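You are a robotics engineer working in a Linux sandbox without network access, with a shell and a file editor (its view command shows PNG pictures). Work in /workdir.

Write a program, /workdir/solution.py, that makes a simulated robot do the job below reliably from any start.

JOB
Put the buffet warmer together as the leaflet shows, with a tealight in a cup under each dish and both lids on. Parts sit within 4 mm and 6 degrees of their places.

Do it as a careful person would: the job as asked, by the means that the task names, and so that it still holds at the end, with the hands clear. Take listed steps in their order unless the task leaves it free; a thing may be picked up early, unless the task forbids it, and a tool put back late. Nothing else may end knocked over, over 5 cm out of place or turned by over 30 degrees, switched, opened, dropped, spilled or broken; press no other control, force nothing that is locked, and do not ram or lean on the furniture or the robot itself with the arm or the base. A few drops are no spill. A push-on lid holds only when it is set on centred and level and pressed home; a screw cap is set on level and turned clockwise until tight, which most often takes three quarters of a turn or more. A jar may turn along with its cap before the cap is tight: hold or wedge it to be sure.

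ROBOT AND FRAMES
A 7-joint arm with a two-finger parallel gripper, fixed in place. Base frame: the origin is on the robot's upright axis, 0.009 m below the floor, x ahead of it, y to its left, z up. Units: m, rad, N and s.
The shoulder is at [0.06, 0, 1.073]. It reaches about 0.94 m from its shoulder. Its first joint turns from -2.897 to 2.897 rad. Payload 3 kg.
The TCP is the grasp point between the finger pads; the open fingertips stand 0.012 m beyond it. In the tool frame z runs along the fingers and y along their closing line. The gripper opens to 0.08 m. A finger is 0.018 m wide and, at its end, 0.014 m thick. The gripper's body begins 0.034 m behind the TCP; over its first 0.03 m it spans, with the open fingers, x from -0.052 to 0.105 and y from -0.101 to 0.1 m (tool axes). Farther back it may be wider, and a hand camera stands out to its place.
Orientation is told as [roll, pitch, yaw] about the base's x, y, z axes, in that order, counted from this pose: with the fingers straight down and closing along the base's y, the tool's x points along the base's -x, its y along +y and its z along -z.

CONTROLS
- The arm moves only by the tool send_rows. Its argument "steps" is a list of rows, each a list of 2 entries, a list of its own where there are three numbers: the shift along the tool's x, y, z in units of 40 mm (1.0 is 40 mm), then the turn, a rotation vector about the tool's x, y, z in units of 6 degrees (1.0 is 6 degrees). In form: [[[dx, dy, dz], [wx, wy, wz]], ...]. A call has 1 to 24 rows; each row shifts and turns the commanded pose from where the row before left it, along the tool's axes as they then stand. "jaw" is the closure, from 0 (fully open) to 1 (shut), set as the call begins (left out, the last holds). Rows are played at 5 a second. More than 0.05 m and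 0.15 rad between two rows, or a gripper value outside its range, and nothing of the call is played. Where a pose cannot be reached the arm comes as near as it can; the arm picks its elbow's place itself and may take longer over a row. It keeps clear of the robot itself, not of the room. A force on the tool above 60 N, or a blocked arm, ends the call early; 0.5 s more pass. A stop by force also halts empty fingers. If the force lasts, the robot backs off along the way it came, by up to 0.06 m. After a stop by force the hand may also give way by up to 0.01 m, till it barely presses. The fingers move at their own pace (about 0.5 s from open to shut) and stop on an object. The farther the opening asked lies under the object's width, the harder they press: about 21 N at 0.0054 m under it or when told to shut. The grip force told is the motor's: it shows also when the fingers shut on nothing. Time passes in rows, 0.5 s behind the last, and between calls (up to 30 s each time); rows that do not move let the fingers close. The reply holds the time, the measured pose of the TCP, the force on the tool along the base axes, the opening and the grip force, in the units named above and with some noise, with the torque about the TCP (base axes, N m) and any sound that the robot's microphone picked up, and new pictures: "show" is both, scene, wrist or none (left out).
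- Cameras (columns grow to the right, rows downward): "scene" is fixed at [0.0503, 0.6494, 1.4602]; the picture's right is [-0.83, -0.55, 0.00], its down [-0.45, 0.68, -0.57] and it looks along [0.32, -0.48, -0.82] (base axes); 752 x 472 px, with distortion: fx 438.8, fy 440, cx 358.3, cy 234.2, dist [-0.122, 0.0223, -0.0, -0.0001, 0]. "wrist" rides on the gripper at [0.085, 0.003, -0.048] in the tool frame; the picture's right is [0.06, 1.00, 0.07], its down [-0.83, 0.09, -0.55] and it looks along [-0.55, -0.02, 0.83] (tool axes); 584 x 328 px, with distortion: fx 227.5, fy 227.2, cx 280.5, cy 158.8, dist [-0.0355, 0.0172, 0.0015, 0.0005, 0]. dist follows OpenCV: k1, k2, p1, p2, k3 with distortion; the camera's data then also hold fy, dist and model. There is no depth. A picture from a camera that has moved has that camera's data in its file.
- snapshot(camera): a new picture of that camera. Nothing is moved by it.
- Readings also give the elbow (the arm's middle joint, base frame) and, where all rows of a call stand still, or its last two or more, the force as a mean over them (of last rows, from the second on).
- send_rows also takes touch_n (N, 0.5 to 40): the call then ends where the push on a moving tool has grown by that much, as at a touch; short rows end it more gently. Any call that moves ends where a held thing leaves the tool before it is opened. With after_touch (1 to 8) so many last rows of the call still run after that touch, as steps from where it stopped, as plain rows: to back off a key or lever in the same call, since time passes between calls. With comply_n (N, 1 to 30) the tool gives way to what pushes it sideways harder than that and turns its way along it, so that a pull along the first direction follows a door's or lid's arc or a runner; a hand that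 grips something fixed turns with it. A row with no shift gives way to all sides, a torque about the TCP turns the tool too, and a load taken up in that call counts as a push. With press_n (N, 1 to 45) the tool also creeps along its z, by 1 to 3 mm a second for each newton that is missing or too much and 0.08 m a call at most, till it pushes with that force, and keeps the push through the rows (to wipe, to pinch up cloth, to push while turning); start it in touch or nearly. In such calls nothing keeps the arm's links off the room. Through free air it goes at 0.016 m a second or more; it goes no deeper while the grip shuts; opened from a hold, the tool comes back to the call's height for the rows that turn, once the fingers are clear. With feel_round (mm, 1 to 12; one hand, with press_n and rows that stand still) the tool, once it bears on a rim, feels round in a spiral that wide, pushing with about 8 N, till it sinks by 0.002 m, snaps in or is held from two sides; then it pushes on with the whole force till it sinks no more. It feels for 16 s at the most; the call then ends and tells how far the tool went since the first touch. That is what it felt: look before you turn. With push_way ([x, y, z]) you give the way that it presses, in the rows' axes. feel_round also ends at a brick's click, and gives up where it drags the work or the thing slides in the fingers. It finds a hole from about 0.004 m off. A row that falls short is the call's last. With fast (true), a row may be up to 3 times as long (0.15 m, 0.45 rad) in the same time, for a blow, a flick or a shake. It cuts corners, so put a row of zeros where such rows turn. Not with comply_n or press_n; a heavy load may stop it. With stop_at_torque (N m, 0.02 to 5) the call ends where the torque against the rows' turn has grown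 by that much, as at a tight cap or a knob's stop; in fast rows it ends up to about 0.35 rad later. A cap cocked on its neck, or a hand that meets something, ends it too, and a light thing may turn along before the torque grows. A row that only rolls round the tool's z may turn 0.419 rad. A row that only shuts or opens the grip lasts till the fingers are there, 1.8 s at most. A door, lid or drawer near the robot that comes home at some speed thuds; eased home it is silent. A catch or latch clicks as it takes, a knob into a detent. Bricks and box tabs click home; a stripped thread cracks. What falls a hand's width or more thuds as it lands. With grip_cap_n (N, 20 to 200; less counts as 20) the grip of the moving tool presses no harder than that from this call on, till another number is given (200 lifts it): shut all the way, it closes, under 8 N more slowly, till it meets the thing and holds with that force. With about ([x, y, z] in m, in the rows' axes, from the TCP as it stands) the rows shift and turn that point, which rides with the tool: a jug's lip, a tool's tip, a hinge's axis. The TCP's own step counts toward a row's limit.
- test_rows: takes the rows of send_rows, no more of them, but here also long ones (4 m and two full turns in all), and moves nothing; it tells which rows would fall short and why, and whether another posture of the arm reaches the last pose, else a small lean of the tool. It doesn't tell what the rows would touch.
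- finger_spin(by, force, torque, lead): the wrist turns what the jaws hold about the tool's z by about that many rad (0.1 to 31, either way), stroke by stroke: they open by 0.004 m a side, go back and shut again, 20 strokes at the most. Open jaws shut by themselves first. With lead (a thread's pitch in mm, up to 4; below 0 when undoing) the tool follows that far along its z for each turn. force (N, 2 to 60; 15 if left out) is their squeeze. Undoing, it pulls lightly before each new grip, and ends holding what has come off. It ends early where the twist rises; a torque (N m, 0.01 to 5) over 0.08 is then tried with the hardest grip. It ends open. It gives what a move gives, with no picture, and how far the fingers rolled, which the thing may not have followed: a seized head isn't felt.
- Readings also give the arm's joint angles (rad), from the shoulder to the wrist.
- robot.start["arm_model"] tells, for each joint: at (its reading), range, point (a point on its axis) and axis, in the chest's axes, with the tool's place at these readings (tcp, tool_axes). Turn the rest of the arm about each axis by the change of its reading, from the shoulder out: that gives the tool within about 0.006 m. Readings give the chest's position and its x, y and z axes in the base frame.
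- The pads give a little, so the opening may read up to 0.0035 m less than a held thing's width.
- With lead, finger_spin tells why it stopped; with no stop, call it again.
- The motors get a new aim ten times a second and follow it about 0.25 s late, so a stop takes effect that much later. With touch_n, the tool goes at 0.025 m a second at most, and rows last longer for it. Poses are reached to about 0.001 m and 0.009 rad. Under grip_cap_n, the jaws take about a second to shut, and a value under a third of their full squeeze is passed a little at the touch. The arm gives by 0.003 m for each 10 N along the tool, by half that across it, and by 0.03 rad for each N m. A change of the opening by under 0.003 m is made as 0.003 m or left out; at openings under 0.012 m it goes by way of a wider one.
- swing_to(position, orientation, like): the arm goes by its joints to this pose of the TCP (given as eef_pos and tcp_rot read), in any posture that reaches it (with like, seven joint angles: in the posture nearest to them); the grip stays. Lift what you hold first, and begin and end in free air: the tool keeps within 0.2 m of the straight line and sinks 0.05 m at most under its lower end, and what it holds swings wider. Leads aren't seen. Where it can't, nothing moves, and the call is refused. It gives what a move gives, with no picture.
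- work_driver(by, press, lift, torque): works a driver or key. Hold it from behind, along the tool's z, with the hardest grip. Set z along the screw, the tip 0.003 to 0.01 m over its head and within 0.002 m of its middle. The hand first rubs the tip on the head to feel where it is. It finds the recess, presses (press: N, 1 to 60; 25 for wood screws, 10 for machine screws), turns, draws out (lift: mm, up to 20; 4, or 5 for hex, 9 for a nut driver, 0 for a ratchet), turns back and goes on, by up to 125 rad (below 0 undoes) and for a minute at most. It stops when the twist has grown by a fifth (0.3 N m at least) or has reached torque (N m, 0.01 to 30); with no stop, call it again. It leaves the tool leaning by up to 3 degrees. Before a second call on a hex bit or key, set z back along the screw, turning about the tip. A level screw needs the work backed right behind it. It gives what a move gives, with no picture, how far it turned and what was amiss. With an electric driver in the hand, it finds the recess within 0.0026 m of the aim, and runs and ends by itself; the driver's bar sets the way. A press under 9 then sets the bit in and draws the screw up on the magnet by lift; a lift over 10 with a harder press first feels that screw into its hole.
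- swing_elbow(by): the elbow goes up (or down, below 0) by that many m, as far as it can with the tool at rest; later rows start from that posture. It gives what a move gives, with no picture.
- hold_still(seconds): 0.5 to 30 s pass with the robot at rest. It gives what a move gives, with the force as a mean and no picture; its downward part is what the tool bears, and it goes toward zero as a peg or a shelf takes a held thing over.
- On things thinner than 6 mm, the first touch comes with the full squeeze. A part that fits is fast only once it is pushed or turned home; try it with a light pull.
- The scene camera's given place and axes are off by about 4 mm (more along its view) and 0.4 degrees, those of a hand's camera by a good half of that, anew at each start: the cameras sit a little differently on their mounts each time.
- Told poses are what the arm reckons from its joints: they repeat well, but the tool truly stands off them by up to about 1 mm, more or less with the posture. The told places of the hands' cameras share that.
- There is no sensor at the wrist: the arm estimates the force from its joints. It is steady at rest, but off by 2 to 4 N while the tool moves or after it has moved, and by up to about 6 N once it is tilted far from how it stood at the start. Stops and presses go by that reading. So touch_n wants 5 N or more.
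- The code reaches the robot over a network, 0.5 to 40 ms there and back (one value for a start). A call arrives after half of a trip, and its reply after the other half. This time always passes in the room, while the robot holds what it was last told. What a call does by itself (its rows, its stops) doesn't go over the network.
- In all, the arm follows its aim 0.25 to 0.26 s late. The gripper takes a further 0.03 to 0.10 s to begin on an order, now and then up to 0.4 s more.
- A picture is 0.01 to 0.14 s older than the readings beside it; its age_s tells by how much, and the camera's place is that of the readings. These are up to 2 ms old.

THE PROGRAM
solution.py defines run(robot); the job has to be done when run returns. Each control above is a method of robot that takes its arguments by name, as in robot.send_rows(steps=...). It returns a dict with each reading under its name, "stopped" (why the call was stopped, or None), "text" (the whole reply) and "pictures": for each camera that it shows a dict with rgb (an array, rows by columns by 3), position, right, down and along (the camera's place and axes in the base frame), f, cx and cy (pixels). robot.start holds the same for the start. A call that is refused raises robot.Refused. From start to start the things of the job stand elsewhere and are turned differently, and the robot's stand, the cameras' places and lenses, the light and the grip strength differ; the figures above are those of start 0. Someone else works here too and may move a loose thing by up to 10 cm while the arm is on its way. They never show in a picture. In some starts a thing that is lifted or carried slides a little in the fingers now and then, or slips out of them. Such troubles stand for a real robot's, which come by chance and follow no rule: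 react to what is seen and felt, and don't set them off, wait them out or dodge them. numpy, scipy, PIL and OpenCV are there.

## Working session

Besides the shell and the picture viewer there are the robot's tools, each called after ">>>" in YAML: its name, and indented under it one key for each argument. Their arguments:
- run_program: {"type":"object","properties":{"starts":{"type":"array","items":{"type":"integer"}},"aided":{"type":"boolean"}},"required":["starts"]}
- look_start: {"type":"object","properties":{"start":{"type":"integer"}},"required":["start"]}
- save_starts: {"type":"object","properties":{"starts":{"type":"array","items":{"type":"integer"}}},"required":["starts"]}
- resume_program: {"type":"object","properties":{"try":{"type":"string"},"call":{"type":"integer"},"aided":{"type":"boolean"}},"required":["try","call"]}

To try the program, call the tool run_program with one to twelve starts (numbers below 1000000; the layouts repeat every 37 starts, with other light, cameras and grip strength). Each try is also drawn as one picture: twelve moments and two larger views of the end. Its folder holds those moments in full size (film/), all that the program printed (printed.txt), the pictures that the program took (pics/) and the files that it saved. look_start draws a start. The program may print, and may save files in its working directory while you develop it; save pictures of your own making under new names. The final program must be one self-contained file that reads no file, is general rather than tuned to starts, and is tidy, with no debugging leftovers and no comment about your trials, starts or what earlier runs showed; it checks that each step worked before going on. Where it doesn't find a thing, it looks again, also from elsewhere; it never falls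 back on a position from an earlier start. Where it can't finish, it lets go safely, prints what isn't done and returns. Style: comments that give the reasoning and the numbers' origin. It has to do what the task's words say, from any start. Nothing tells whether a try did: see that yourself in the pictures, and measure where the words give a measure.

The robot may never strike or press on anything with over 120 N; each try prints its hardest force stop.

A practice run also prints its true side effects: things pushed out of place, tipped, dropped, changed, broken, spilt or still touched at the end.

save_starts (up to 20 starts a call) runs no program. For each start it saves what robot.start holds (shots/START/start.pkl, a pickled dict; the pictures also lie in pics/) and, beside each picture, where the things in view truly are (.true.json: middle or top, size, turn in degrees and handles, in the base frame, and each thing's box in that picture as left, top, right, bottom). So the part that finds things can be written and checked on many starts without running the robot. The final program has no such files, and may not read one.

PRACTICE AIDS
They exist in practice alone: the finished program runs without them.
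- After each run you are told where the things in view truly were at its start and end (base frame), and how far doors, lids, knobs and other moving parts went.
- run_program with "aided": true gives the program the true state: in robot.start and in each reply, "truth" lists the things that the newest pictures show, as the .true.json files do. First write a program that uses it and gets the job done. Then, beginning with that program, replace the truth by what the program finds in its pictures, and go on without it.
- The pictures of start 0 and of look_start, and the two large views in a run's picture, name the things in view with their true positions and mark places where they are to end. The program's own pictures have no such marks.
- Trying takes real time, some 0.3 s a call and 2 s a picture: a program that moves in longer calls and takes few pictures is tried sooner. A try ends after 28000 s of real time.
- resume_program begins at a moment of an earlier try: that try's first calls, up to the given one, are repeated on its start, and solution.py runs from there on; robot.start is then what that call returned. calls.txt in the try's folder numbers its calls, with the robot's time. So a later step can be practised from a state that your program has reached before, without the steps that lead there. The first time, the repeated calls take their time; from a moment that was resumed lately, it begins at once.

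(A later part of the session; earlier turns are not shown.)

```bash
cd /workdir/dev; cat src/00_head.py src/10_shapes.py
```

```text
"""Put the buffet warmer together in the order that its leaflet shows.

The base stays where it stands. Onto it go the two burner cups, the tealights,
the side panels, the top frame, the dishes and the lids.

The fits leave about a millimetre of play, so every part is located by fitting a
model of its edges to pictures of the hand camera, whose mounting is calibrated
on the base first. A part is looked at again just before it is gripped, in the
hand just before it is set down, and once more after it has been let go.
"""
from collections import namedtuple
from functools import cached_property
from itertools import product

import cv2
import numpy as np
from scipy import ndimage
from scipy.spatial import ConvexHull, cKDTree
from scipy.spatial.transform import Rotation

MM = 0.001
X, Y, Z = np.eye(3)


# ---------------------------------------------------------------- geometry

def unit(v):
    v = np.asarray(v, float)
    return v / (np.linalg.norm(v, axis=-1, keepdims=True) + 1e-12)


def norm(v):
    return np.linalg.norm(v, axis=-1)


def turn(rotvec):
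    return cv2.Rodrigues(np.array(rotvec, float))[0]


def rotvec(matrix):
    return Rotation.from_matrix(matrix).as_rotvec()


def wrap(angle, period=2 * np.pi):
    return (angle + period / 2) % period - period / 2


def bearing(v):
    return float(np.arctan2(v[1], v[0]))


def heading(angle):
    return np.array([np.cos(angle), np.sin(angle), 0.0])


class Pose:
    """A rigid placement: `pose @ pose` chains, `pose @ points` maps points."""

    def __init__(self, p=(0, 0, 0), R=np.eye(3)):
        self.p = np.array(p, float)
        self.R = np.array(R, float)

    def __matmul__(self, other):
        if isinstance(other, Pose):
            return Pose(self.p + self.R @ other.p, self.R @ other.R)
        return np.asarray(other, float) @ self.R.T + self.p

    def inv(self):
        return Pose(-self.p @ self.R, self.R.T)

    def shifted(self, by):
        return Pose(self.p + by, self.R)

    def turned(self, by, about=None):
        about = self.p if about is None else about
        R = turn(by)
        return Pose(about + R @ (self.p - about), R @ self.R)

    def at_height(self, z):
        return Pose((*self.p[:2], z), self.R)

    @property
    def yaw(self):
        return bearing(self.R[:, 0])

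    @property
    def tilt(self):
        return float(np.arccos(np.clip(self.R[2, 2], -1, 1)))


def upright(p, yaw=0.0):
    return Pose(p, turn(yaw * Z))


# ------------------------------------------------------------------- parts
BASE_HALF = [134.5, 67.6, 7.6, 1.5]
RING = [57, 25.8, 29.1, 12.4]
CHANNEL = [122, 5.8, 65, 26.2]
MOUTH = [3.1, 61.1]
FRAME_HALF = [140, 70, 2]
OPENING = [57, 45.3, 53.8]
SLOT = [122, 34, 2.7, 12.5]
HANDLE = [136.2, 3.3, 19.4, 28.5]
PANEL = [59.85, 1.5, 97.5, 2]
TAB = [34, 10.8, 108.4, 3.4]
FLANGE = [54.1, 62.6, 22, 49.2]
BOWL = [44.9, 53.4, 13]
BOWL_FOOT = [41, 49, 8]
LID = [52.15, 60.6, 20.2, 8.5]
KNOB = [11.5, 19, 32.2, 1.2]
CUP = [24, 21, 15.2, 23.9]
LIGHT = [18.75, 23.4]


def rounded(half_x, half_y, radius=0.0, at=(0, 0), facets=6):
    """Counter-clockwise outline of a rectangle with rounded corners, or a circle."""
    points = []
    for k, (sx, sy) in enumerate(((1, 1), (-1, 1), (-1, -1), (1, -1))):
        for a in (k + np.linspace(0, 1, facets + 1)) * np.pi / 2:
            points.append((sx * (half_x - radius) + radius * np.cos(a),
                           sy * (half_y - radius) + radius * np.sin(a)))
    points = np.array(points) + at
    return points[norm(points - np.roll(points, 1, 0)) > 1e-6]


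def circle(radius, at=(0, 0), facets=8):
    """The corners lie a little outside, so that the facets' middles are on the circle."""
    radius = radius / np.cos(np.pi / 4 / facets)
    return rounded(radius, radius, radius, at, facets)


def at_height(outline, z):
    return np.column_stack([outline, np.full(len(outline), float(z))])


def lattice(xs, ys, zs):
    return np.stack(np.meshgrid(xs, ys, zs), -1).reshape(-1, 3) * MM

COUNTS={}
class Shape:
    """A part's visible edges, its convex solids (what it hides) and its skin (what can be hit).

    An edge sample holds its place, its direction, the normals of the two faces that meet
    there, and `shade`: +1 or -1 where the first face is known to be lighter or darker than
    what lies beyond the edge. `rim_only` samples count only where they are a silhouette.
    """

    def __init__(self, name, period):
        self.name = name
        self.period = period        # the part looks the same after this turn; 0 if it is round
        self.edges = np.zeros((0, 14))
        self.planes = np.zeros((0, 4))
        self.first_plane = []
        self.skin = np.zeros((0, 3))
        self.dark = np.zeros((0, 3))    # points on its black paint
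        self.k=0

    def line(self, a, b, face, side, shade=0, rim_only=False, pitch=5.0):
        a, b = np.asarray(a, float), np.asarray(b, float)
        count = max(1, int(round(norm(b - a) / pitch)))
        self.k+=1; count=COUNTS.setdefault((self.name,self.k),count)
        points = a + (np.arange(count)[:, None] + 0.5) / count * (b - a)
        rest = np.r_[unit(b - a), face, side, shade, rim_only]
        self.edges = np.vstack([self.edges, np.hstack([points * MM, np.tile(rest, (count, 1))])])
        self.skin = np.vstack([self.skin, points * MM])

    def loop(self, corners, face=Z, hole=False, **style):
        for a, b in zip(corners, np.roll(corners, -1, 0)):
            side = unit(np.cross(b - a, face))
            self.line(a, b, face, -side if hole else side, **style)

    def wall(self, rings, shade=0):
        """The silhouettes of a body that runs through these outlines, from its foot up."""
        rings = np.array(rings)
        ahead = np.roll(rings, -1, 1)
        faces = unit(np.cross((ahead - rings)[:-1], np.diff(rings, axis=0)))
        axis = unit(rings[-1].mean(0) - rings[0].mean(0))
        caps = np.tile(axis, (1, rings.shape[1], 1))
        bands = np.concatenate([-caps, faces, caps])
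        for i in range(len(rings)):
            for j in range(rings.shape[1]):
                self.line(rings[i, j], ahead[i, j], bands[i + 1, j], bands[i, j], shade, True)
                if i:
                    self.line(rings[i - 1, j], rings[i, j], faces[i - 1, j], faces[i - 1, j - 1],
                              shade, True)

    def solid(self, *rings):
        planes = ConvexHull(np.vstack(rings) * MM).equations
        self.first_plane.append(len(self.planes))
        self.planes = np.vstack([self.planes, np.unique(planes.round(6), axis=0)])

    def prism(self, outline, foot, top):
        rings = [at_height(outline, foot), at_height(outline, top)]
        self.solid(*rings)
        return rings


def base_shape():
    shape = Shape("base", np.pi)
    shape.wall(shape.prism(rounded(*BASE_HALF[:2]), BASE_HALF[3], BASE_HALF[2]))
    for end in (-1, 1):
        at = (end * RING[0], 0)
        shape.loop(at_height(circle(RING[1], at), RING[3]), hole=True, shade=1)
        shape.loop(at_height(circle(RING[2], at), RING[3]), shade=1)
        at = (end * CHANNEL[0], 0)
        _, top = shape.prism(rounded(*CHANNEL[1:3], at=at), BASE_HALF[2], CHANNEL[3])
        shape.loop(top)
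        shape.loop(at_height(rounded(*MOUTH, at=at), CHANNEL[3]), hole=True, shade=1)
    shape.dark = lattice((-105, -57, 0, 57, 105), (-50, 0, 50), BASE_HALF[2])
    return shape


def frame_shape():
    shape = Shape("frame", np.pi)
    hx, hy, top = FRAME_HALF
    shape.loop(at_height(rounded(hx, hy), top))
    shape.prism(rounded(OPENING[0] - OPENING[1], hy), 0, top)
    inner = OPENING[0] + OPENING[1]
    for end in (-1, 1):
        shape.loop(at_height(rounded(*OPENING[1:], at=(end * OPENING[0], 0)), top), hole=True)
        shape.prism(rounded((hx - inner) / 2, hy, at=(end * (hx + inner) / 2, 0)), 0, top)
        shape.prism(rounded(hx, (hy - OPENING[2]) / 2, at=(0, end * (hy + OPENING[2]) / 2)), 0, top)
        for side in (-1, 1):
            slot = rounded(*SLOT[2:], at=(end * SLOT[0], side * SLOT[1]))
            shape.loop(at_height(slot, top), hole=True)
        shape.wall(shape.prism(rounded(*HANDLE[1:3], at=(end * HANDLE[0], 0)), top, HANDLE[3]), -1)
    shape.dark = lattice((-HANDLE[0], HANDLE[0]), (-12, 0, 12), HANDLE[3] * 0.6)
    return shape


def panel_shape():
    shape = Shape("panel", np.pi)
    half, thick, top, cut = PANEL
    mid, tab, tip, bevel = TAB

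    def faces(outline):
        return [np.array([(x, y, z) for x, z in outline], float) for y in (thick, -thick)]

    def tab_at(x):
        return [(x + tab, top), (x + tab, tip - bevel), (x + tab - bevel, tip),
                (x - tab + bevel, tip), (x - tab, tip - bevel), (x - tab, top)]

    body = [(-half, top), (-half, cut), (cut - half, 0), (half - cut, 0), (half, cut), (half, top)]
    shape.wall(faces(body + tab_at(mid) + tab_at(-mid)), -1)
    for outline in (body, tab_at(mid), tab_at(-mid)):
        shape.solid(*faces(outline))
    shape.skin = np.vstack([shape.skin, lattice(np.linspace(-half, half, 13), 0, np.linspace(0, top, 11))])
    shape.dark = np.vstack([lattice((-52, -26, 0, 26, 52), 0, (30, 62, 90)), lattice((-mid, mid), 0, top + 5)])
    return shape


def dish_shape():
    shape = Shape("dish", np.pi)
    top = FLANGE[3]
    shape.loop(shape.prism(rounded(*FLANGE[:3]), top - 1, top)[1])
    foot, mouth = at_height(rounded(*BOWL_FOOT), 0), at_height(rounded(*BOWL), top)
    shape.loop(mouth, hole=True)
    shape.solid(foot, mouth)
    shape.loop(foot[::-1], face=-Z, rim_only=True)
    return shape


def lid_shape():
    shape = Shape("lid", np.pi)
    shape.loop(shape.prism(rounded(*LID[:3]), LID[3] - 1, LID[3])[1])
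    radius, foot, top, bevel = KNOB
    rings = [at_height(circle(r, facets=5), z) for r, z in
             ((radius - bevel, foot), (radius, foot + bevel), (radius, top - bevel), (radius - bevel, top))]
    shape.wall(rings, -1)
    shape.solid(*rings)
    shape.dark = lattice((-5, 5), (-5, 5), top - 3)
    return shape


def cup_shape():
    shape = Shape("cup", 0)
    foot, rim = at_height(circle(CUP[3]), 0), at_height(circle(CUP[0]), CUP[2])
    shape.solid(foot, rim)
    shape.wall([foot, rim])
    shape.loop(rim)
    shape.loop(at_height(circle(CUP[1]), CUP[2]), hole=True)
    return shape


def tealight_shape():
    shape = Shape("tealight", 0)
    foot, top = shape.prism(circle(LIGHT[0]), 0, LIGHT[1])
    shape.wall([foot, top])
    shape.loop(top, shade=1)
    return shape


def finger_shape():
    """In tool axes, from the pad's face. It only ever hides things."""
    shape = Shape("finger", 0)
    _, root = shape.prism(rounded(9, 7, at=(0, 7)), 12, -4)
    shape.solid(root, at_height(rounded(10, 12, at=(0, 24)), -34))
    return shape


def all_shapes():
    return {s.name: s for s in (base_shape(), frame_shape(), panel_shape(), dish_shape(),
                                lid_shape(), cup_shape(), tealight_shape(), finger_shape())}


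SHAPES = all_shapes()


class Part:
    """One thing in the room: its shape, its size relative to that shape and its pose."""

    def __init__(self, name, pose, scale=1.0):
        self.name = name
        self.shape = SHAPES[name]
        self.pose = pose
        self.scale = scale

    def at(self, *local_mm):
        return self.pose @ (np.array(local_mm) * MM * self.scale)

    def moved_to(self, pose):
        return Part(self.name, pose, self.scale)

    def middle(self):
        return self.at(0, 0, self.shape.skin[:, 2].max() / 2 / MM)

    def skin(self):
        return self.pose @ (self.shape.skin * self.scale)

    def blocks(self, starts, ends, margin):
        """Which of these stretches of sight pass through the part, grown by the margin?"""
        into = self.pose.inv()
        normals, offsets = self.shape.planes[:, :3], self.shape.planes[:, 3] * self.scale - margin
        outside = (into @ starts) @ normals.T + offsets
        rate = ((ends - starts) @ into.R.T) @ normals.T
        rate[np.abs(rate) < 1e-9] = 1e-9
        cross = -outside / rate
        enter = np.maximum.reduceat(np.where(rate < 0, cross, 0), self.shape.first_plane, axis=1)
        leave = np.minimum.reduceat(np.where(rate > 0, cross, 1), self.shape.first_plane, axis=1)
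        return (np.minimum(leave, 1) > np.maximum(enter, 0)).any(1)
```

```bash
cd /workdir/dev; cat src/20_vision.py src/30_search.py
```

```text
# ------------------------------------------------------------------ seeing

# Lightness and two colour differences. The steel frame is often as light as the table,
# so colour counts for more than it would in plain RGB.
OPPONENT = np.array([[0.33, 0.34, 0.33], [1.0, -1.0, 0.0], [0.3, 0.3, -0.6]], np.float32)


class Mount:
    """How a camera truly sits against its told pose, in the camera's own axes."""

    def __init__(self, doubt_m, doubt_rad):
        self.error = np.zeros(6)
        self.doubt = np.repeat([doubt_m, doubt_rad], 3)


class View:
    """A picture with its camera. `hiders` are what rode with the hand when it was taken."""

    def __init__(self, picture, mount, hiders=()):
        self.rgb = np.asarray(picture["rgb"], np.uint8)
        self.image = cv2.GaussianBlur(self.rgb.astype(np.float32) @ OPPONENT.T, (0, 0), 0.6)
        axes = np.column_stack([picture["right"], picture["down"], picture["along"]])
        self.told = Pose(picture["position"], Rotation.from_matrix(axes).as_matrix())
        self.focal = np.array([picture["f"], picture.get("fy", picture["f"])])
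        self.centre = np.array([picture["cx"], picture["cy"]])
        self.dist = np.array(picture.get("dist", np.zeros(5)), float)
        self.size = np.array(self.rgb.shape[1::-1])
        self.mount = mount
        self.hiders = list(hiders)

    @property
    def pose(self):
        return self.told @ Pose(self.mount.error[:3], turn(self.mount.error[3:]))

    def project(self, points):
        """Pixels of these points; far outside the picture for what the lens cannot see."""
        local = self.pose.inv() @ points
        depth = np.maximum(local[..., 2], 1e-4)
        x, y = local[..., 0] / depth, local[..., 1] / depth
        r2 = x * x + y * y
        k1, k2, p1, p2, k3 = self.dist
        gain = 1 + r2 * (k1 + r2 * (k2 + r2 * k3))
        bent = np.stack([x * gain + 2 * p1 * x * y + p2 * (r2 + 2 * x * x),
                         y * gain + 2 * p2 * x * y + p1 * (r2 + 2 * y * y)], -1)
        # Well beyond the picture's corners the distortion formula folds back.
        bent[r2 > 1.5 * np.sum((self.size / 2 / self.focal) ** 2)] = -9
        return bent * self.focal + self.centre

    def inside(self, pixels, border=2):
        return ((pixels >= border) & (pixels <= self.size - 1 - border)).all(-1)

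    def sample(self, pixels, image=None, mode=cv2.INTER_LINEAR):
        image = self.image if image is None else image
        return cv2.remap(image, pixels.astype(np.float32), None, mode, borderMode=cv2.BORDER_REPLICATE)

    @cached_property
    def cues(self):
        """For each pixel: the edge through it (a complex number at twice its angle) and darkness."""
        slope = (cv2.Sobel(self.image, -1, 1, 0) + 1j * cv2.Sobel(self.image, -1, 0, 1)) / 4
        light = self.image[..., 0]
        edge = np.sum(slope ** 2, -1) / (light + 30) ** 2
        # Faint and strong edges count alike, down to twice the grain's slope of about 0.015.
        edge /= cv2.GaussianBlur(np.abs(edge), (0, 0), 1.5) + 0.03 ** 2
        dark = np.clip(2 - 2.5 * self.rgb.max(-1) / np.percentile(self.rgb.max(-1), 70), -0.5, 0.5)
        return cv2.GaussianBlur(np.dstack([edge.real, edge.imag, dark]).astype(np.float32), (0, 0), 1.1)

class Sighting:
    """The edge samples of one part that one view shows, and the edges found beside them."""

    def __init__(self, part, view, others):
        self.part, self.view = part, view
        edges, R, eye = part.shape.edges, part.pose.R, view.pose.p
        points = part.pose @ (edges[:, :3] * part.scale)
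        face, side = edges[:, 6:9] @ R.T, edges[:, 9:12] @ R.T
        face_seen = np.sum(face * (eye - points), 1) > 0
        side_seen = np.sum(side * (eye - points), 1) > 0
        keep = np.where(edges[:, 13] > 0, face_seen != side_seen, face_seen)
        keep = np.flatnonzero(keep & view.inside(view.project(points), 4))
        keep = keep[~part.blocks(points[keep], eye, -0.2 * MM)]
        for other in list(others) + view.hiders:
            if other is not part and len(keep):
                keep = keep[~other.blocks(points[keep], eye, 1.5 * MM)]
        self.index = keep
        self.shade = edges[keep, 12].copy()
        # Beyond a silhouette lies the way of both normals; beyond a crease, that of the side.
        self.outward = edges[keep, 9:12] + edges[keep, 6:9] * (face_seen != side_seen)[keep, None]
        rays = unit(points[keep] - eye)
        self.on_dark = np.zeros(len(keep), bool)
        for other in others:
            if other is not part and other.name in ("panel", "base") and len(keep):
                self.on_dark |= other.blocks(points[keep], points[keep] + 0.4 * rays, 1.5 * MM)
        self.on_dark &= self.shade < 0
        self.shade[self.on_dark] = 0

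    def points(self):
        return self.part.pose @ (self.part.shape.edges[self.index, :3] * self.part.scale)

    def match(self, reach):
        """Look up to `reach` pixels to each side of every sample for the edge that it stands for."""
        view, points, R = self.view, self.points(), self.part.pose.R
        pixels = view.project(points)
        along = view.project(points + 1e-4 * self.part.shape.edges[self.index, 3:6] @ R.T) - pixels
        # An edge that points at the camera is crowded into few pixels and counts for less.
        self.worth = np.clip(norm(along) * 50 / 4, 0.05, 1)
        along = unit(along)
        # The true edges are rounded, so from close by they may lie 0.6 mm off the model's.
        self.slack = np.maximum(0.9, 0.6 * MM * view.focal[0] / norm(points - view.pose.p))
        across = along[:, ::-1] * (1, -1)
        outward = view.project(points + 1e-4 * self.outward @ R.T) - pixels
        across *= np.where(np.sum(across * outward, 1) < 0, -1, 1)[:, None]
        steps = np.arange(-reach - 1, reach + 1.01, 0.5)
        line = pixels[:, None] + steps[:, None] * across[:, None]
        profile = sum(view.sample(line + k * along[:, None], mode=cv2.INTER_CUBIC) for k in (-1.3, 0, 1.3)) / 3
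        slope = profile[:, 2:] - profile[:, :-2]
        strength = norm(slope) / (profile[..., 0].mean(1, keepdims=True) + 30)
        strength[slope[..., 0] * self.shade[:, None] > 0] = 0
        left, mid, right = strength[:, :-2], strength[:, 1:-1], strength[:, 2:]
        steps = steps[2:-2]
        merit = np.sqrt(np.minimum(mid, 0.1)) * np.exp(-0.5 * (steps / (0.8 * reach)) ** 2)
        merit[(mid < left) | (mid <= right)] = 0
        best = np.arange(len(mid)), merit.argmax(1)
        a, b, c = left[best], mid[best], right[best]
        self.miss = steps[best[1]] + 0.25 * np.clip((c - a) / (2 * b - a - c + 1e-9), -1, 1)
        self.strength = np.where(merit[best] > 0, b, 0)
        self.across = across
        self.found = pixels + self.miss[:, None] * across
        # Grain makes slopes of about 0.01 a pixel; true edges reach 0.03 and more.
        self.sure = np.clip((self.strength - 0.008) / 0.022, 0, 1)

    def residuals(self):
        """Pixels by which each sample misses its edge, and their change with its place."""
        points = self.points()
        pixels = self.view.project(points[:, None] + 1e-5 * np.vstack([np.zeros(3), np.eye(3)]))
        miss = np.sum((pixels - self.found[:, None]) * self.across[:, None], -1)
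        return points, miss[:, 0], (miss[:, 1:] - miss[:, :1]) / 1e-5


def sight(parts, views, others):
    found = [Sighting(part, view, others) for part in parts for view in views]
    return [s for s in found if len(s.index) >= 6]


def fit(parts, views, others, doubt, reaches=(5, 4, 3, 2, 1.5), about=None, calibrate=False):
    """Move the parts so that their edges lie on those in the views (Gauss-Newton).

    `doubt` holds how far each of the six coordinates may be off at the outset: shift and turn
    in base axes, or in the frame `about`. With `calibrate`, the parts' common size and the
    camera's mounting are fitted along with them.
    """
    count, mount = 6 * len(parts), views[0].mount
    stiffness = np.r_[np.resize(doubt, count), 0.05, mount.doubt] ** -2.0
    drift = np.r_[np.zeros(count + 1), mount.error]
    size = count + 7 if calibrate else count
    for k, reach in enumerate(reaches):
        if k % 2 == 0:
            sightings = sight(parts, views, others)
        for s in sightings:
            s.match(reach)
        for _ in range(2):
            normal, pull = np.diag(stiffness), stiffness * drift
            for s in sightings:
                points, miss, slope = s.residuals()
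                pivot, eye = about or Pose(s.part.pose.p), s.view.pose
                arm = points - pivot.p
                jacobian = np.hstack([slope @ pivot.R, np.cross(arm, slope) @ pivot.R,
                                      np.sum(slope * arm, 1, keepdims=True),
                                      -slope @ eye.R, -np.cross(points - eye.p, slope) @ eye.R])
                # Edges are found to about half a pixel; strays fade out by the square.
                weight = s.sure * s.worth / (1 + (miss / (0.2 * reach ** 1.7 + 0.3)) ** 2) ** 2 / 0.5 ** 2
                where = np.r_[6 * parts.index(s.part) + np.arange(6), count + np.arange(7)]
                normal[np.ix_(where, where)] += jacobian.T @ (jacobian * weight[:, None])
                pull[where] += jacobian.T @ (weight * miss)
            step = -np.linalg.solve(normal[:size, :size], pull[:size])
            drift[:size] += step
            for part, move in zip(parts, step[:count].reshape(-1, 6)):
                pivot = about or Pose(part.pose.p)
                part.pose = part.pose.turned(pivot.R @ move[3:], pivot.p).shifted(pivot.R @ move[:3])
                part.scale *= 1 + (step[count] if calibrate else 0)
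            mount.error = drift[count + 1:].copy()


def support(part, views, others):
    """The share of the part's visible edges that the views confirm; None if too few are in sight.

    Dark, light and plain edges count alike, so that a dish cannot pass for a lid without a knob.
    """
    hits, total = np.zeros((2, 3))
    for s in sight([part], views, others):
        s.match(2.5)
        worth = s.worth * np.where(s.on_dark, 0.3, 1)
        group = part.shape.edges[s.index, 12].astype(int) + 1
        hits += np.bincount(group, worth * s.sure * np.clip(1.5 - np.abs(s.miss) / s.slack, 0, 1), 3)
        total += np.bincount(group, worth, 3)
    if total.sum() < 12:
        return None
    return float(np.average(hits / (total + 1), weights=np.minimum(total, 20)))


# --------------------------------------------------------------- searching

class Volume:
    """What several views say about the space over a rectangle, in level layers of square cells.

    An edge that truly lies in a layer falls on the same cells from every view and adds up;
    edges at other heights are smeared out.
    """

    def __init__(self, views, middle, half, cell=3 * MM):
        self.views, self.middle, self.cell = views, middle, cell
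        xs, ys = (np.arange(-h, h, cell) for h in half)
        self.grid = middle @ np.dstack([*np.meshgrid(xs, ys), np.zeros((len(ys), len(xs)))])
        self.layers = {}

    def layer(self, k):
        if k not in self.layers:
            total, seen = 0, 0
            for view in self.views:
                pixels = view.project(self.grid + k * self.cell * Z).astype(np.float32)
                cues = view.sample(pixels, view.cues)
                edge = cues[..., 0] + 1j * cues[..., 1]
                # A slope s in the picture is the slope a*s + b*conj(s) in the layer.
                by_y, by_x = np.gradient(pixels[..., 0] + 1j * pixels[..., 1])
                a, b = by_x.conj() + 1j * by_y.conj(), by_x + 1j * by_y
                level = a * a * edge + 2 * a * b * np.abs(edge) + b * b * edge.conj()
                level *= np.abs(edge) / (np.abs(level) + 1e-9)
                inside = view.inside(pixels)
                total += np.stack([level.real, level.imag, cues[..., 2]]) * inside
                seen += inside.astype(np.float32)
            self.layers[k] = total / (seen + 0.5)
        return self.layers[k]

    def template(self, shape, scale, R):
        """Cells (counted from under the part's middle), cues and weights that a part turned by R shows."""
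        R = self.middle.R.T @ R
        edges, skin = shape.edges, shape.skin @ R.T * scale
        foot = np.r_[skin[:, :2].mean(0), skin[:, 2].min()]
        upper = (np.abs(edges[:, 3:6] @ R[2]) < 0.6) & ((edges[:, 6:9] + edges[:, 9:12]) @ R[2] > 0.3)
        edges = edges[upper][::max(1, upper.sum() // 48)]
        along = edges[:, 3:6] @ (R[0] + 1j * R[1])
        weight = -along ** 2 / np.abs(along) ** 2 / len(edges)
        for cue, points, weights in ((0, edges[:, :3], weight.real), (1, edges[:, :3], weight.imag),
                                     (2, shape.dark, np.full(len(shape.dark), 0.4 / max(1, len(shape.dark))))):
            for cell, w in zip(np.rint((points @ R.T * scale - foot) / self.cell).astype(int), weights):
                if abs(w) * len(edges) > 0.2:
                    yield cell, cue, w

    def candidates(self, name, scale, turns, heights, count):
        """The best places for a part whose lowest point is at one of these heights over the middle."""
        shape, (rows, columns) = SHAPES[name], self.grid.shape[:2]
        best = np.full((rows, columns), -1, np.float32)
        choice = np.zeros((rows, columns, 2), int)
        for t, R in enumerate(turns):
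            terms = [(dz, cue, w, np.s_[max(0, -dy):rows - max(0, dy), max(0, -dx):columns - max(0, dx)],
                      np.s_[max(0, dy):rows - max(0, -dy), max(0, dx):columns - max(0, -dx)])
                     for (dx, dy, dz), cue, w in self.template(shape, scale, R)]
            for k in np.unique(np.rint(np.array(heights) / self.cell).astype(int)):
                score = np.zeros_like(best)
                for dz, cue, w, to, source in terms:
                    cv2.scaleAdd(self.layer(k + dz)[cue][source], w, score[to], score[to])
                choice[score > best] = t, k
                np.maximum(best, score, out=best)
        peaks = np.argwhere(best == ndimage.maximum_filter(best, 7))
        found = []
        for row, column in peaks[np.argsort(-best[tuple(peaks.T)])[:count]]:
            t, k = choice[row, column]
            skin = shape.skin @ turns[t].T * scale
            foot = np.r_[skin[:, :2].mean(0), skin[:, 2].min()]
            pose = Pose(self.grid[row, column] + k * self.cell * Z - foot, turns[t])
            found.append((best[row, column], Part(name, pose, scale)))
        return found


def stances(name, leans=(0,), cell=3 * MM):
    """Turns of a part, so closely spaced that its outline is never more than a cell off."""
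    shape = SHAPES[name]
    step = 1.5 * cell / norm(shape.skin[:, :2]).max()
    yaws = np.arange(0, shape.period, step) if shape.period else [0]
    tilts = [lean * heading(way) for lean in leans
             for way in np.linspace(0, 2 * np.pi, 8 if lean else 1, endpoint=False)]
    return [turn(tilt) @ turn(yaw * Z) for tilt in tilts for yaw in yaws]
```

```bash
cd /workdir/dev; cat src/40_arm.py src/50_plan.py
```

```text
# --------------------------------------------------------------------- arm

DOWN = np.diag([-1.0, 1.0, -1.0])       # the tool's axes at roll, pitch and yaw 0
ROW_SHIFT, ROW_TURN, ROWS_PER_CALL = 0.04, np.radians(6), 24
STILL = [[0, 0, 0], [0, 0, 0]]
FULL_OPENING = 0.08


class Setback(Exception):
    """A step did not go as planned; it may be tried again."""


def hand_pose(p, yaw, lean=0.0, roll=0.0):
    """The hand with its camera looking along `yaw`; `lean` points the fingers that way too."""
    return Pose(p, turn(yaw * Z) @ turn(roll * X) @ turn(-lean * Y) @ DOWN)


def split_turn(R):
    """The yaw of an upright hand and the shortest tilt from it to R, in that hand's axes."""
    axis = np.cross(-Z, R[:, 2])
    tilt = unit(axis) * np.arctan2(norm(axis), -R[2, 2])
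    plumb = turn(-tilt) @ R
    return bearing(-plumb[:, 0]), tilt @ plumb


def shortfall(room, least, ample):
    """A cost for having less room than is ample; infinite below the least."""
    return np.inf if room < least else max(0.0, (ample - room) / (ample - least)) ** 2


class Arm:
    """Moves the tool along straight lines and keeps the latest readings."""

    def __init__(self, robot):
        self.robot = robot
        model = robot.start["arm_model"]
        point, axis = np.array(model["point"]), unit(model["axis"])
        self.limits = np.array(model["range"])
        self.shoulder = point[1] + robot.start["chest position"]
        upper, fore, hand = point[3] - point[1], point[5] - point[3], model["tcp"] - point[5]
        self.links = norm(upper), norm(fore)
        self.cranks = np.arccos(unit(upper) @ axis[2]), np.arccos(unit(fore) @ axis[4])
        self.wrist = hand @ axis[6], norm(np.cross(hand, axis[6]))
        self.held_width = 0.0       # of the part in the fingers, if there is one
        self.take(robot.start)
        self.camera = self.pose.inv() @ robot.start["pictures"]["wrist"]["position"]

    def take(self, reply):
        self.reply = reply
        self.pose = Pose(reply["eef_pos"], Rotation.from_euler("xyz", reply["tcp_rot"]).as_matrix() @ DOWN)
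        self.force = np.array(reply["contact_force"], float)
        self.opening = reply["gripper_width"]
        self.joints = np.array(reply["joint angles"], float)

    def posture(self, pose):
        """Joint angles for a pose, with the elbow straight up, and how much reach is left."""
        (upper, fore), z = self.links, pose.R[:, 2]
        forearm = unit((pose.p - self.shoulder) * (1, 1, 0))
        # The wrist is cranked toward the forearm, whose direction in turn depends on the wrist.
        for _ in range(8):
            crank = unit(forearm - z * (forearm @ z))
            wrist = pose.p - self.wrist[0] * z - self.wrist[1] * crank - self.shoulder
            span, out = norm(wrist), heading(bearing(wrist))
            bend = np.arccos(np.clip((span ** 2 - upper ** 2 - fore ** 2) / (2 * upper * fore), -1, 1))
            q2 = (np.arccos(wrist[2] / span) - self.cranks[0]
                  - np.arctan2(fore * np.sin(bend), upper + fore * np.cos(bend)))
            q4 = bend + sum(self.cranks)
            forearm = out * np.sin(q2 + q4) + Z * np.cos(q2 + q4)
        hinge, level = unit(np.cross(forearm, z)), np.cross(Z, out)
        q5 = np.arctan2(np.cross(level, hinge) @ forearm, level @ hinge)
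        q7 = np.arctan2(np.cross(hinge, pose.R[:, 1]) @ z, hinge @ pose.R[:, 1])
        middle = self.limits[6].mean()
        q = np.array([bearing(wrist), q2, 0, q4, q5, np.arccos(forearm @ z), middle + wrap(q7 - middle)])
        return q, upper + fore - span

    def strain(self, pose):
        """A cost for poses near the arm's limits; infinite for those beyond them."""
        q, spare = self.posture(pose)
        to_stop = np.minimum(q - self.limits[:, 0], self.limits[:, 1] - q).min()
        # Joints 5 and 7 line up where joint 6 is 0; near there the wrist may flip over.
        return (shortfall(spare, 2 * MM, 14 * MM) + shortfall(to_stop, 0.08, 0.3)
                + shortfall(q[5], 0.15, 0.35) + shortfall(1.5 - abs(q[4]), 0, 0.6))

    def spin(self, pose):
        """The hand's yaw, counted so that the last joint need not pass its stop."""
        middle = bearing(pose.p - self.shoulder) - self.limits[6].mean()
        return middle + wrap(split_turn(pose.R)[0] - middle)

    def between(self, a, b, stride=0.04, twist=0.12):
        """Poses from a (left out) to b, at most a stride and a twist apart."""
        yaws = self.spin(a), self.spin(b)
        tilts = split_turn(a.R)[1], split_turn(b.R)[1]
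        swing = np.hypot(yaws[1] - yaws[0], norm(tilts[1] - tilts[0]))
        count = int(np.ceil(max(norm(b.p - a.p) / stride, swing / twist, 1e-6)))
        return [Pose(a.p + s * (b.p - a.p),
                     turn((yaws[0] + s * (yaws[1] - yaws[0])) * Z) @ DOWN
                     @ turn(tilts[0] + s * (tilts[1] - tilts[0])))
                for s in np.arange(1, count + 1) / count]

    def play(self, poses, rest=1, show=None, **options):
        """Run through these poses, one a row. Returns why the arm stopped early, or None."""
        rows = []
        for a, b in zip([self.pose] + poses, poses):
            step = a.inv() @ b
            rows.append([(step.p / ROW_SHIFT).tolist(), (rotvec(step.R) / ROW_TURN).tolist()])
        rows += [STILL] * rest
        while rows:
            steps, rows = rows[:ROWS_PER_CALL], rows[ROWS_PER_CALL:]
            if show and not rows:
                options["show"] = show
            self.take(self.robot.send_rows(steps=steps, **options))
            if self.reply["stopped"]:
                break
        return self.reply["stopped"]

    def move(self, *goals, stride=0.04, twist=0.12, **options):
        poses = []
        for a, b in zip((self.pose,) + goals, goals):
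            poses += self.between(a, b, stride, twist)
        return self.play(poses, **options)

    def check_hold(self):
        if self.opening < 0.7 * self.held_width:
            raise Setback("the part slipped out of the fingers")

    def go(self, goal, **options):
        """A move through free air: it has to arrive, and with its load."""
        if norm(goal.p - self.pose.p) > 2 * MM or norm(rotvec(goal.R @ self.pose.R.T)) > 0.02:
            stopped = self.move(goal, **options)
            self.check_hold()
            if norm(goal.p - self.pose.p) > 6 * MM:
                raise Setback(f"the hand fell short of its aim ({stopped})")

    def settle(self, goal, point):
        """Bring a point that rides with the hand to within 0.4 mm of where the goal puts it.

        The joints stick until their aim is about 1 mm or 0.009 rad ahead, so the error is fed
        back a few times, and turns below that are made up for by shifting.
        """
        local = goal.inv() @ point
        for _ in range(5):
            error = point - self.pose @ local
            askew = norm(rotvec(goal.R @ self.pose.R.T)) > 0.008
            if not askew and norm(error * (1, 1, 0.5)) < 0.4 * MM:
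                break
            if self.move(goal if askew else self.pose.shifted(error), stride=0.01):
                break

    def unwind(self):
        """Swing back to the usual posture if the wrist has flipped over."""
        usual = self.posture(self.pose)[0]
        if self.strain(self.pose) < np.inf and norm((self.joints - usual)[4:]) > 1.8:
            angles = Rotation.from_matrix(self.pose.R @ DOWN).as_euler("xyz")
            self.take(self.robot.swing_to(position=self.pose.p.tolist(), orientation=angles.tolist(),
                                          like=usual.tolist()))

    def grip(self, opening, rest=3, **options):
        self.play([], rest, jaw=float(np.clip(1 - opening / FULL_OPENING, 0, 1)), **options)



# ---------------------------------------------------------------- planning

# The leaflet's steps. `places` are the seats in the carrier's frame (mm), `entry` is how far
# a part sinks into its seat, and `ledge` how high around it the fingertips meet the carrier.
Step = namedtuple("Step", "name count carrier places yaw entry ledge")
STEPS = (
    Step("cup", 2, "base", ((57, 0, 8), (-57, 0, 8)), 0, 5, 5),
    Step("tealight", 2, "cup", ((0, 0, 2.5),), 0, 14, 13.5),
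    Step("panel", 2, "base", ((122, 0, 8), (-122, 0, 8)), np.pi / 2, 19, 19),
    Step("frame", 1, "base", ((0, 0, 106),), 0, 11, 0),
    Step("dish", 2, "frame", ((57, 0, -46), (-57, 0, -46)), 0, 48, 48),
    Step("lid", 2, "dish", ((0, 0, 43),), 0, 7, 7),
)

# The boards that the parts come on are not modelled, only how high they and their holders are.
BOARD, HOLDERS = 8 * MM, 24 * MM

# `hand` is the tool's pose in the part's frame and `tips` the height of its lowest corner there.
Grip = namedtuple("Grip", "hand tips width opening cost")
Plan = namedtuple("Plan", "part grip seat cost")


def finger_boxes(opening):
    """Lower and upper corners of boxes around a finger, in tool axes with y taken unsigned."""
    boxes = [((-9, 0, -4), (9, 14, 12)), ((-10, 8, -10), (10, 18, -4)),
             ((-10, 12, -16), (10, 22, -10)), ((-11, 12, -34), (11, 26, -16))]
    return np.array(boxes) * MM + opening / 2 * Y


def body_boxes(camera):
    """The gripper's body in three tiers, the wrist, the block on its back, the stalk and the camera."""
    fixed = [((-21, 0, -50), (21, 102, -34)), ((-26, 0, -70), (26, 102, -50)),
             ((-32, 0, -105), (32, 102, -70)), ((-46, 0, -250), (46, 46, -102)),
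             ((-52, 0, -84), (-30, 16, -44)), ((30, 0, -95), (80, 10, -62))]
    housing = np.array([((-10, 0, -30), (12, 21, 4)), ((12, 0, -30), (23, 21, -5))])
    return np.vstack([np.array(fixed) * MM, housing * MM + camera * (1, 0, 1)])


def distance(points, hand, boxes):
    """How near the points come to these boxes of the hand."""
    local = hand.inv() @ points
    local[:, 1] = np.abs(local[:, 1])
    gaps = np.maximum(boxes[:, 0] - local[:, None], local[:, None] - boxes[:, 1])
    return norm(np.maximum(gaps, 0)).min(initial=1.0)


def hull_points(boxes):
    """Points on the lower faces of these boxes, on both sides of the hand."""
    points = np.vstack([lattice(np.linspace(a[0], b[0], 4), np.linspace(a[1], b[1], 4), b[2])
                        for a, b in boxes / MM])
    return np.vstack([points, points * (1, -1, 1)])


def tip_points(opening):
    reach = opening / 2 + 14 * MM
    return np.array(list(product((-9 * MM, 9 * MM), (-reach, 0, reach), (12 * MM,))))


def holds(name):
    """Where a part can be held: the fingertips' place (mm), the hand's yaw, the width and a cost."""
    around, both = np.radians(np.arange(0, 360, 10)), (0, np.pi)

    def across(width, *depths):
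        # The pads are 18 mm wide, so they still cover the diameter from 6 mm off it.
        return [(off * heading(yaw) + z * Z, yaw, width, cost + abs(off) / 12)
                for yaw, off, (z, cost) in product(around, (0, -6, 6), depths)]

    if name == "cup":           # as deep as the surface under it allows, or else by its wall
        walls = [(22.5 * heading(yaw + side + np.pi / 2) + 5 * Z, yaw, 4.5, 0.7) for yaw in around for side in both]
        return across(48, (2.5, 0)) + walls
    if name == "tealight":      # the tips must stay above the cup's rim, so it falls the last 4 mm
        return across(38, (10, 0), (15, 1.5))
    if name == "lid":
        return [((0, 0, 18), yaw, 23, 0) for yaw in around]
    if name == "panel":         # between the tabs; less deep where the other panel stands close
        return [((x, 0, z), yaw, 3, cost + abs(x) / 20) for yaw in both for x in (0, -10, 10)
                for z, cost in ((76, 0), (82, 0.2), (86, 0.8))]
    if name == "frame":         # across a handle, where the pads bear its weight without twisting
        return [((x, 0, 6), yaw + np.pi / 2, 8, 0) for yaw in both for x in (-136, 136)]
    # A dish is pinched across its rim, which is 13 mm wide with the wall.
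    rims = [(48, 0, np.pi / 2), (-48, 0, np.pi / 2), (0, 56.5, 0), (0, -56.5, 0)]
    return [((x, y, 41.5), yaw + along, 13, abs(y) / 200) for yaw in both for x, y, along in rims]


def grips(part):
    """All grips of a part, the plainest first. Leaning gains reach or room but costs accuracy."""
    options = [(cost + 2.5 * abs(lean) + (14 - spare) / 20, tips, yaw, width, lean, spare)
               for (tips, yaw, width, cost), lean, spare
               in product(holds(part.name), np.radians(np.arange(-40, 41, 5)), (14, 6))]
    for cost, tips, yaw, width, lean, spare in sorted(options, key=lambda option: option[0]):
        tips, width = np.array(tips) * MM * part.scale, width * MM * part.scale
        centre = tips + (12 * np.cos(lean) + 9 * abs(np.sin(lean))) * MM * Z
        yield Grip(hand_pose(centre, yaw, lean), tips[2], width, width + spare * MM, cost)


def fall(step, grip, scale):
    """How far above its seat a part has to be let go because the fingertips can go no lower."""
    return max(0.0, step.ledge * MM * scale - grip.tips)


class Planner:
    """Chooses grips and heights of travel that keep the hand clear of all that is known."""

    def __init__(self, arm, table, obstacles):
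        self.arm, self.table = arm, table
        self.points = np.vstack([part.skin() for part in obstacles] + [np.zeros((0, 3))])
        self.body = body_boxes(arm.camera)
        self.hull = hull_points(self.body)

    def cost(self, hand, opening, bound, fingers_up=0.0):
        """How tight and awkward a pose of the hand is. The count is given up at the bound."""
        near = self.points[norm(self.points - hand.p) < 0.17]
        terms = (
            lambda: 0.06 * (self.arm.spin(hand) - bearing(hand.p - self.arm.shoulder)) ** 2,
            lambda: shortfall((hand @ tip_points(opening))[:, 2].min() - self.table, 0, 1.5 * MM),
            lambda: shortfall((hand @ self.hull)[:, 2].min() - self.table - BOARD, 5 * MM, 25 * MM),
            lambda: 2 * shortfall(distance(near, hand, self.body), 2 * MM, 12 * MM),
            lambda: 1.5 * shortfall(distance(near, hand.shifted(fingers_up * Z), finger_boxes(opening)),
                                    0.5 * MM, 6 * MM),
            lambda: self.arm.strain(hand))
        total = 0.0
        for term in terms:
            total += term()
            if total >= bound:
                return np.inf
        return total

    def best(self, step, part, seats, tried, bound=np.inf):
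        """The cheapest way to take the part and put it on one of the seats, unlike those tried."""
        best = None
        period = part.shape.period or np.pi / 6
        seats = [seat.turned(yaw * Z) for seat in seats for yaw in np.arange(0, 6.28, period)]
        for grip in grips(part):
            if grip.cost >= bound:
                break
            hand = part.pose @ grip.hand
            # A tilted part is best taken across its level diameter.
            cost = grip.cost + 2 * abs(hand.R[2, 1])
            cost += sum(norm(hand.p - old.p) < 0.015 and abs(hand.R[:, 1] @ old.R[:, 1]) > 0.8 for old in tried)
            cost += self.cost(hand, grip.opening, bound - cost)
            for seat in seats if cost < bound else ():
                there = (seat @ grip.hand).shifted(fall(step, grip, part.scale) * Z)
                total = cost + self.cost(there, grip.width + 10 * MM, bound - cost, 7 * MM)
                if total < bound and self.can_carry(hand, there):
                    best, bound = Plan(part, grip, seat, total), total
        return best

    def can_carry(self, a, b):
        height = max(a.p[2], b.p[2]) + 0.1
        way = self.arm.between(a.at_height(height), b.at_height(height), 0.1, 0.4)
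        return all(self.arm.strain(pose) < np.inf for pose in way)

    def travel_height(self, a, b, load=np.zeros((0, 3))):
        """The least height of the tool at which it and its load pass 25 mm over everything."""
        riders = np.vstack([self.hull, tip_points(self.arm.opening), load])
        height = max(a.p[2], b.p[2])
        for pose in [a] + self.arm.between(a, b, 0.02, 0.1):
            points = pose @ riders
            under = np.full(len(points), self.table + HOLDERS)
            pairs = cKDTree(points[:, :2]).sparse_distance_matrix(self.plan_view, 0.03, output_type="ndarray")
            np.maximum.at(under, pairs["i"], self.points[pairs["j"], 2])
            height = max(height, np.max(under - points[:, 2]) + pose.p[2] + 25 * MM)
        return height

    @cached_property
    def plan_view(self):
        return cKDTree(self.points[:, :2])
```

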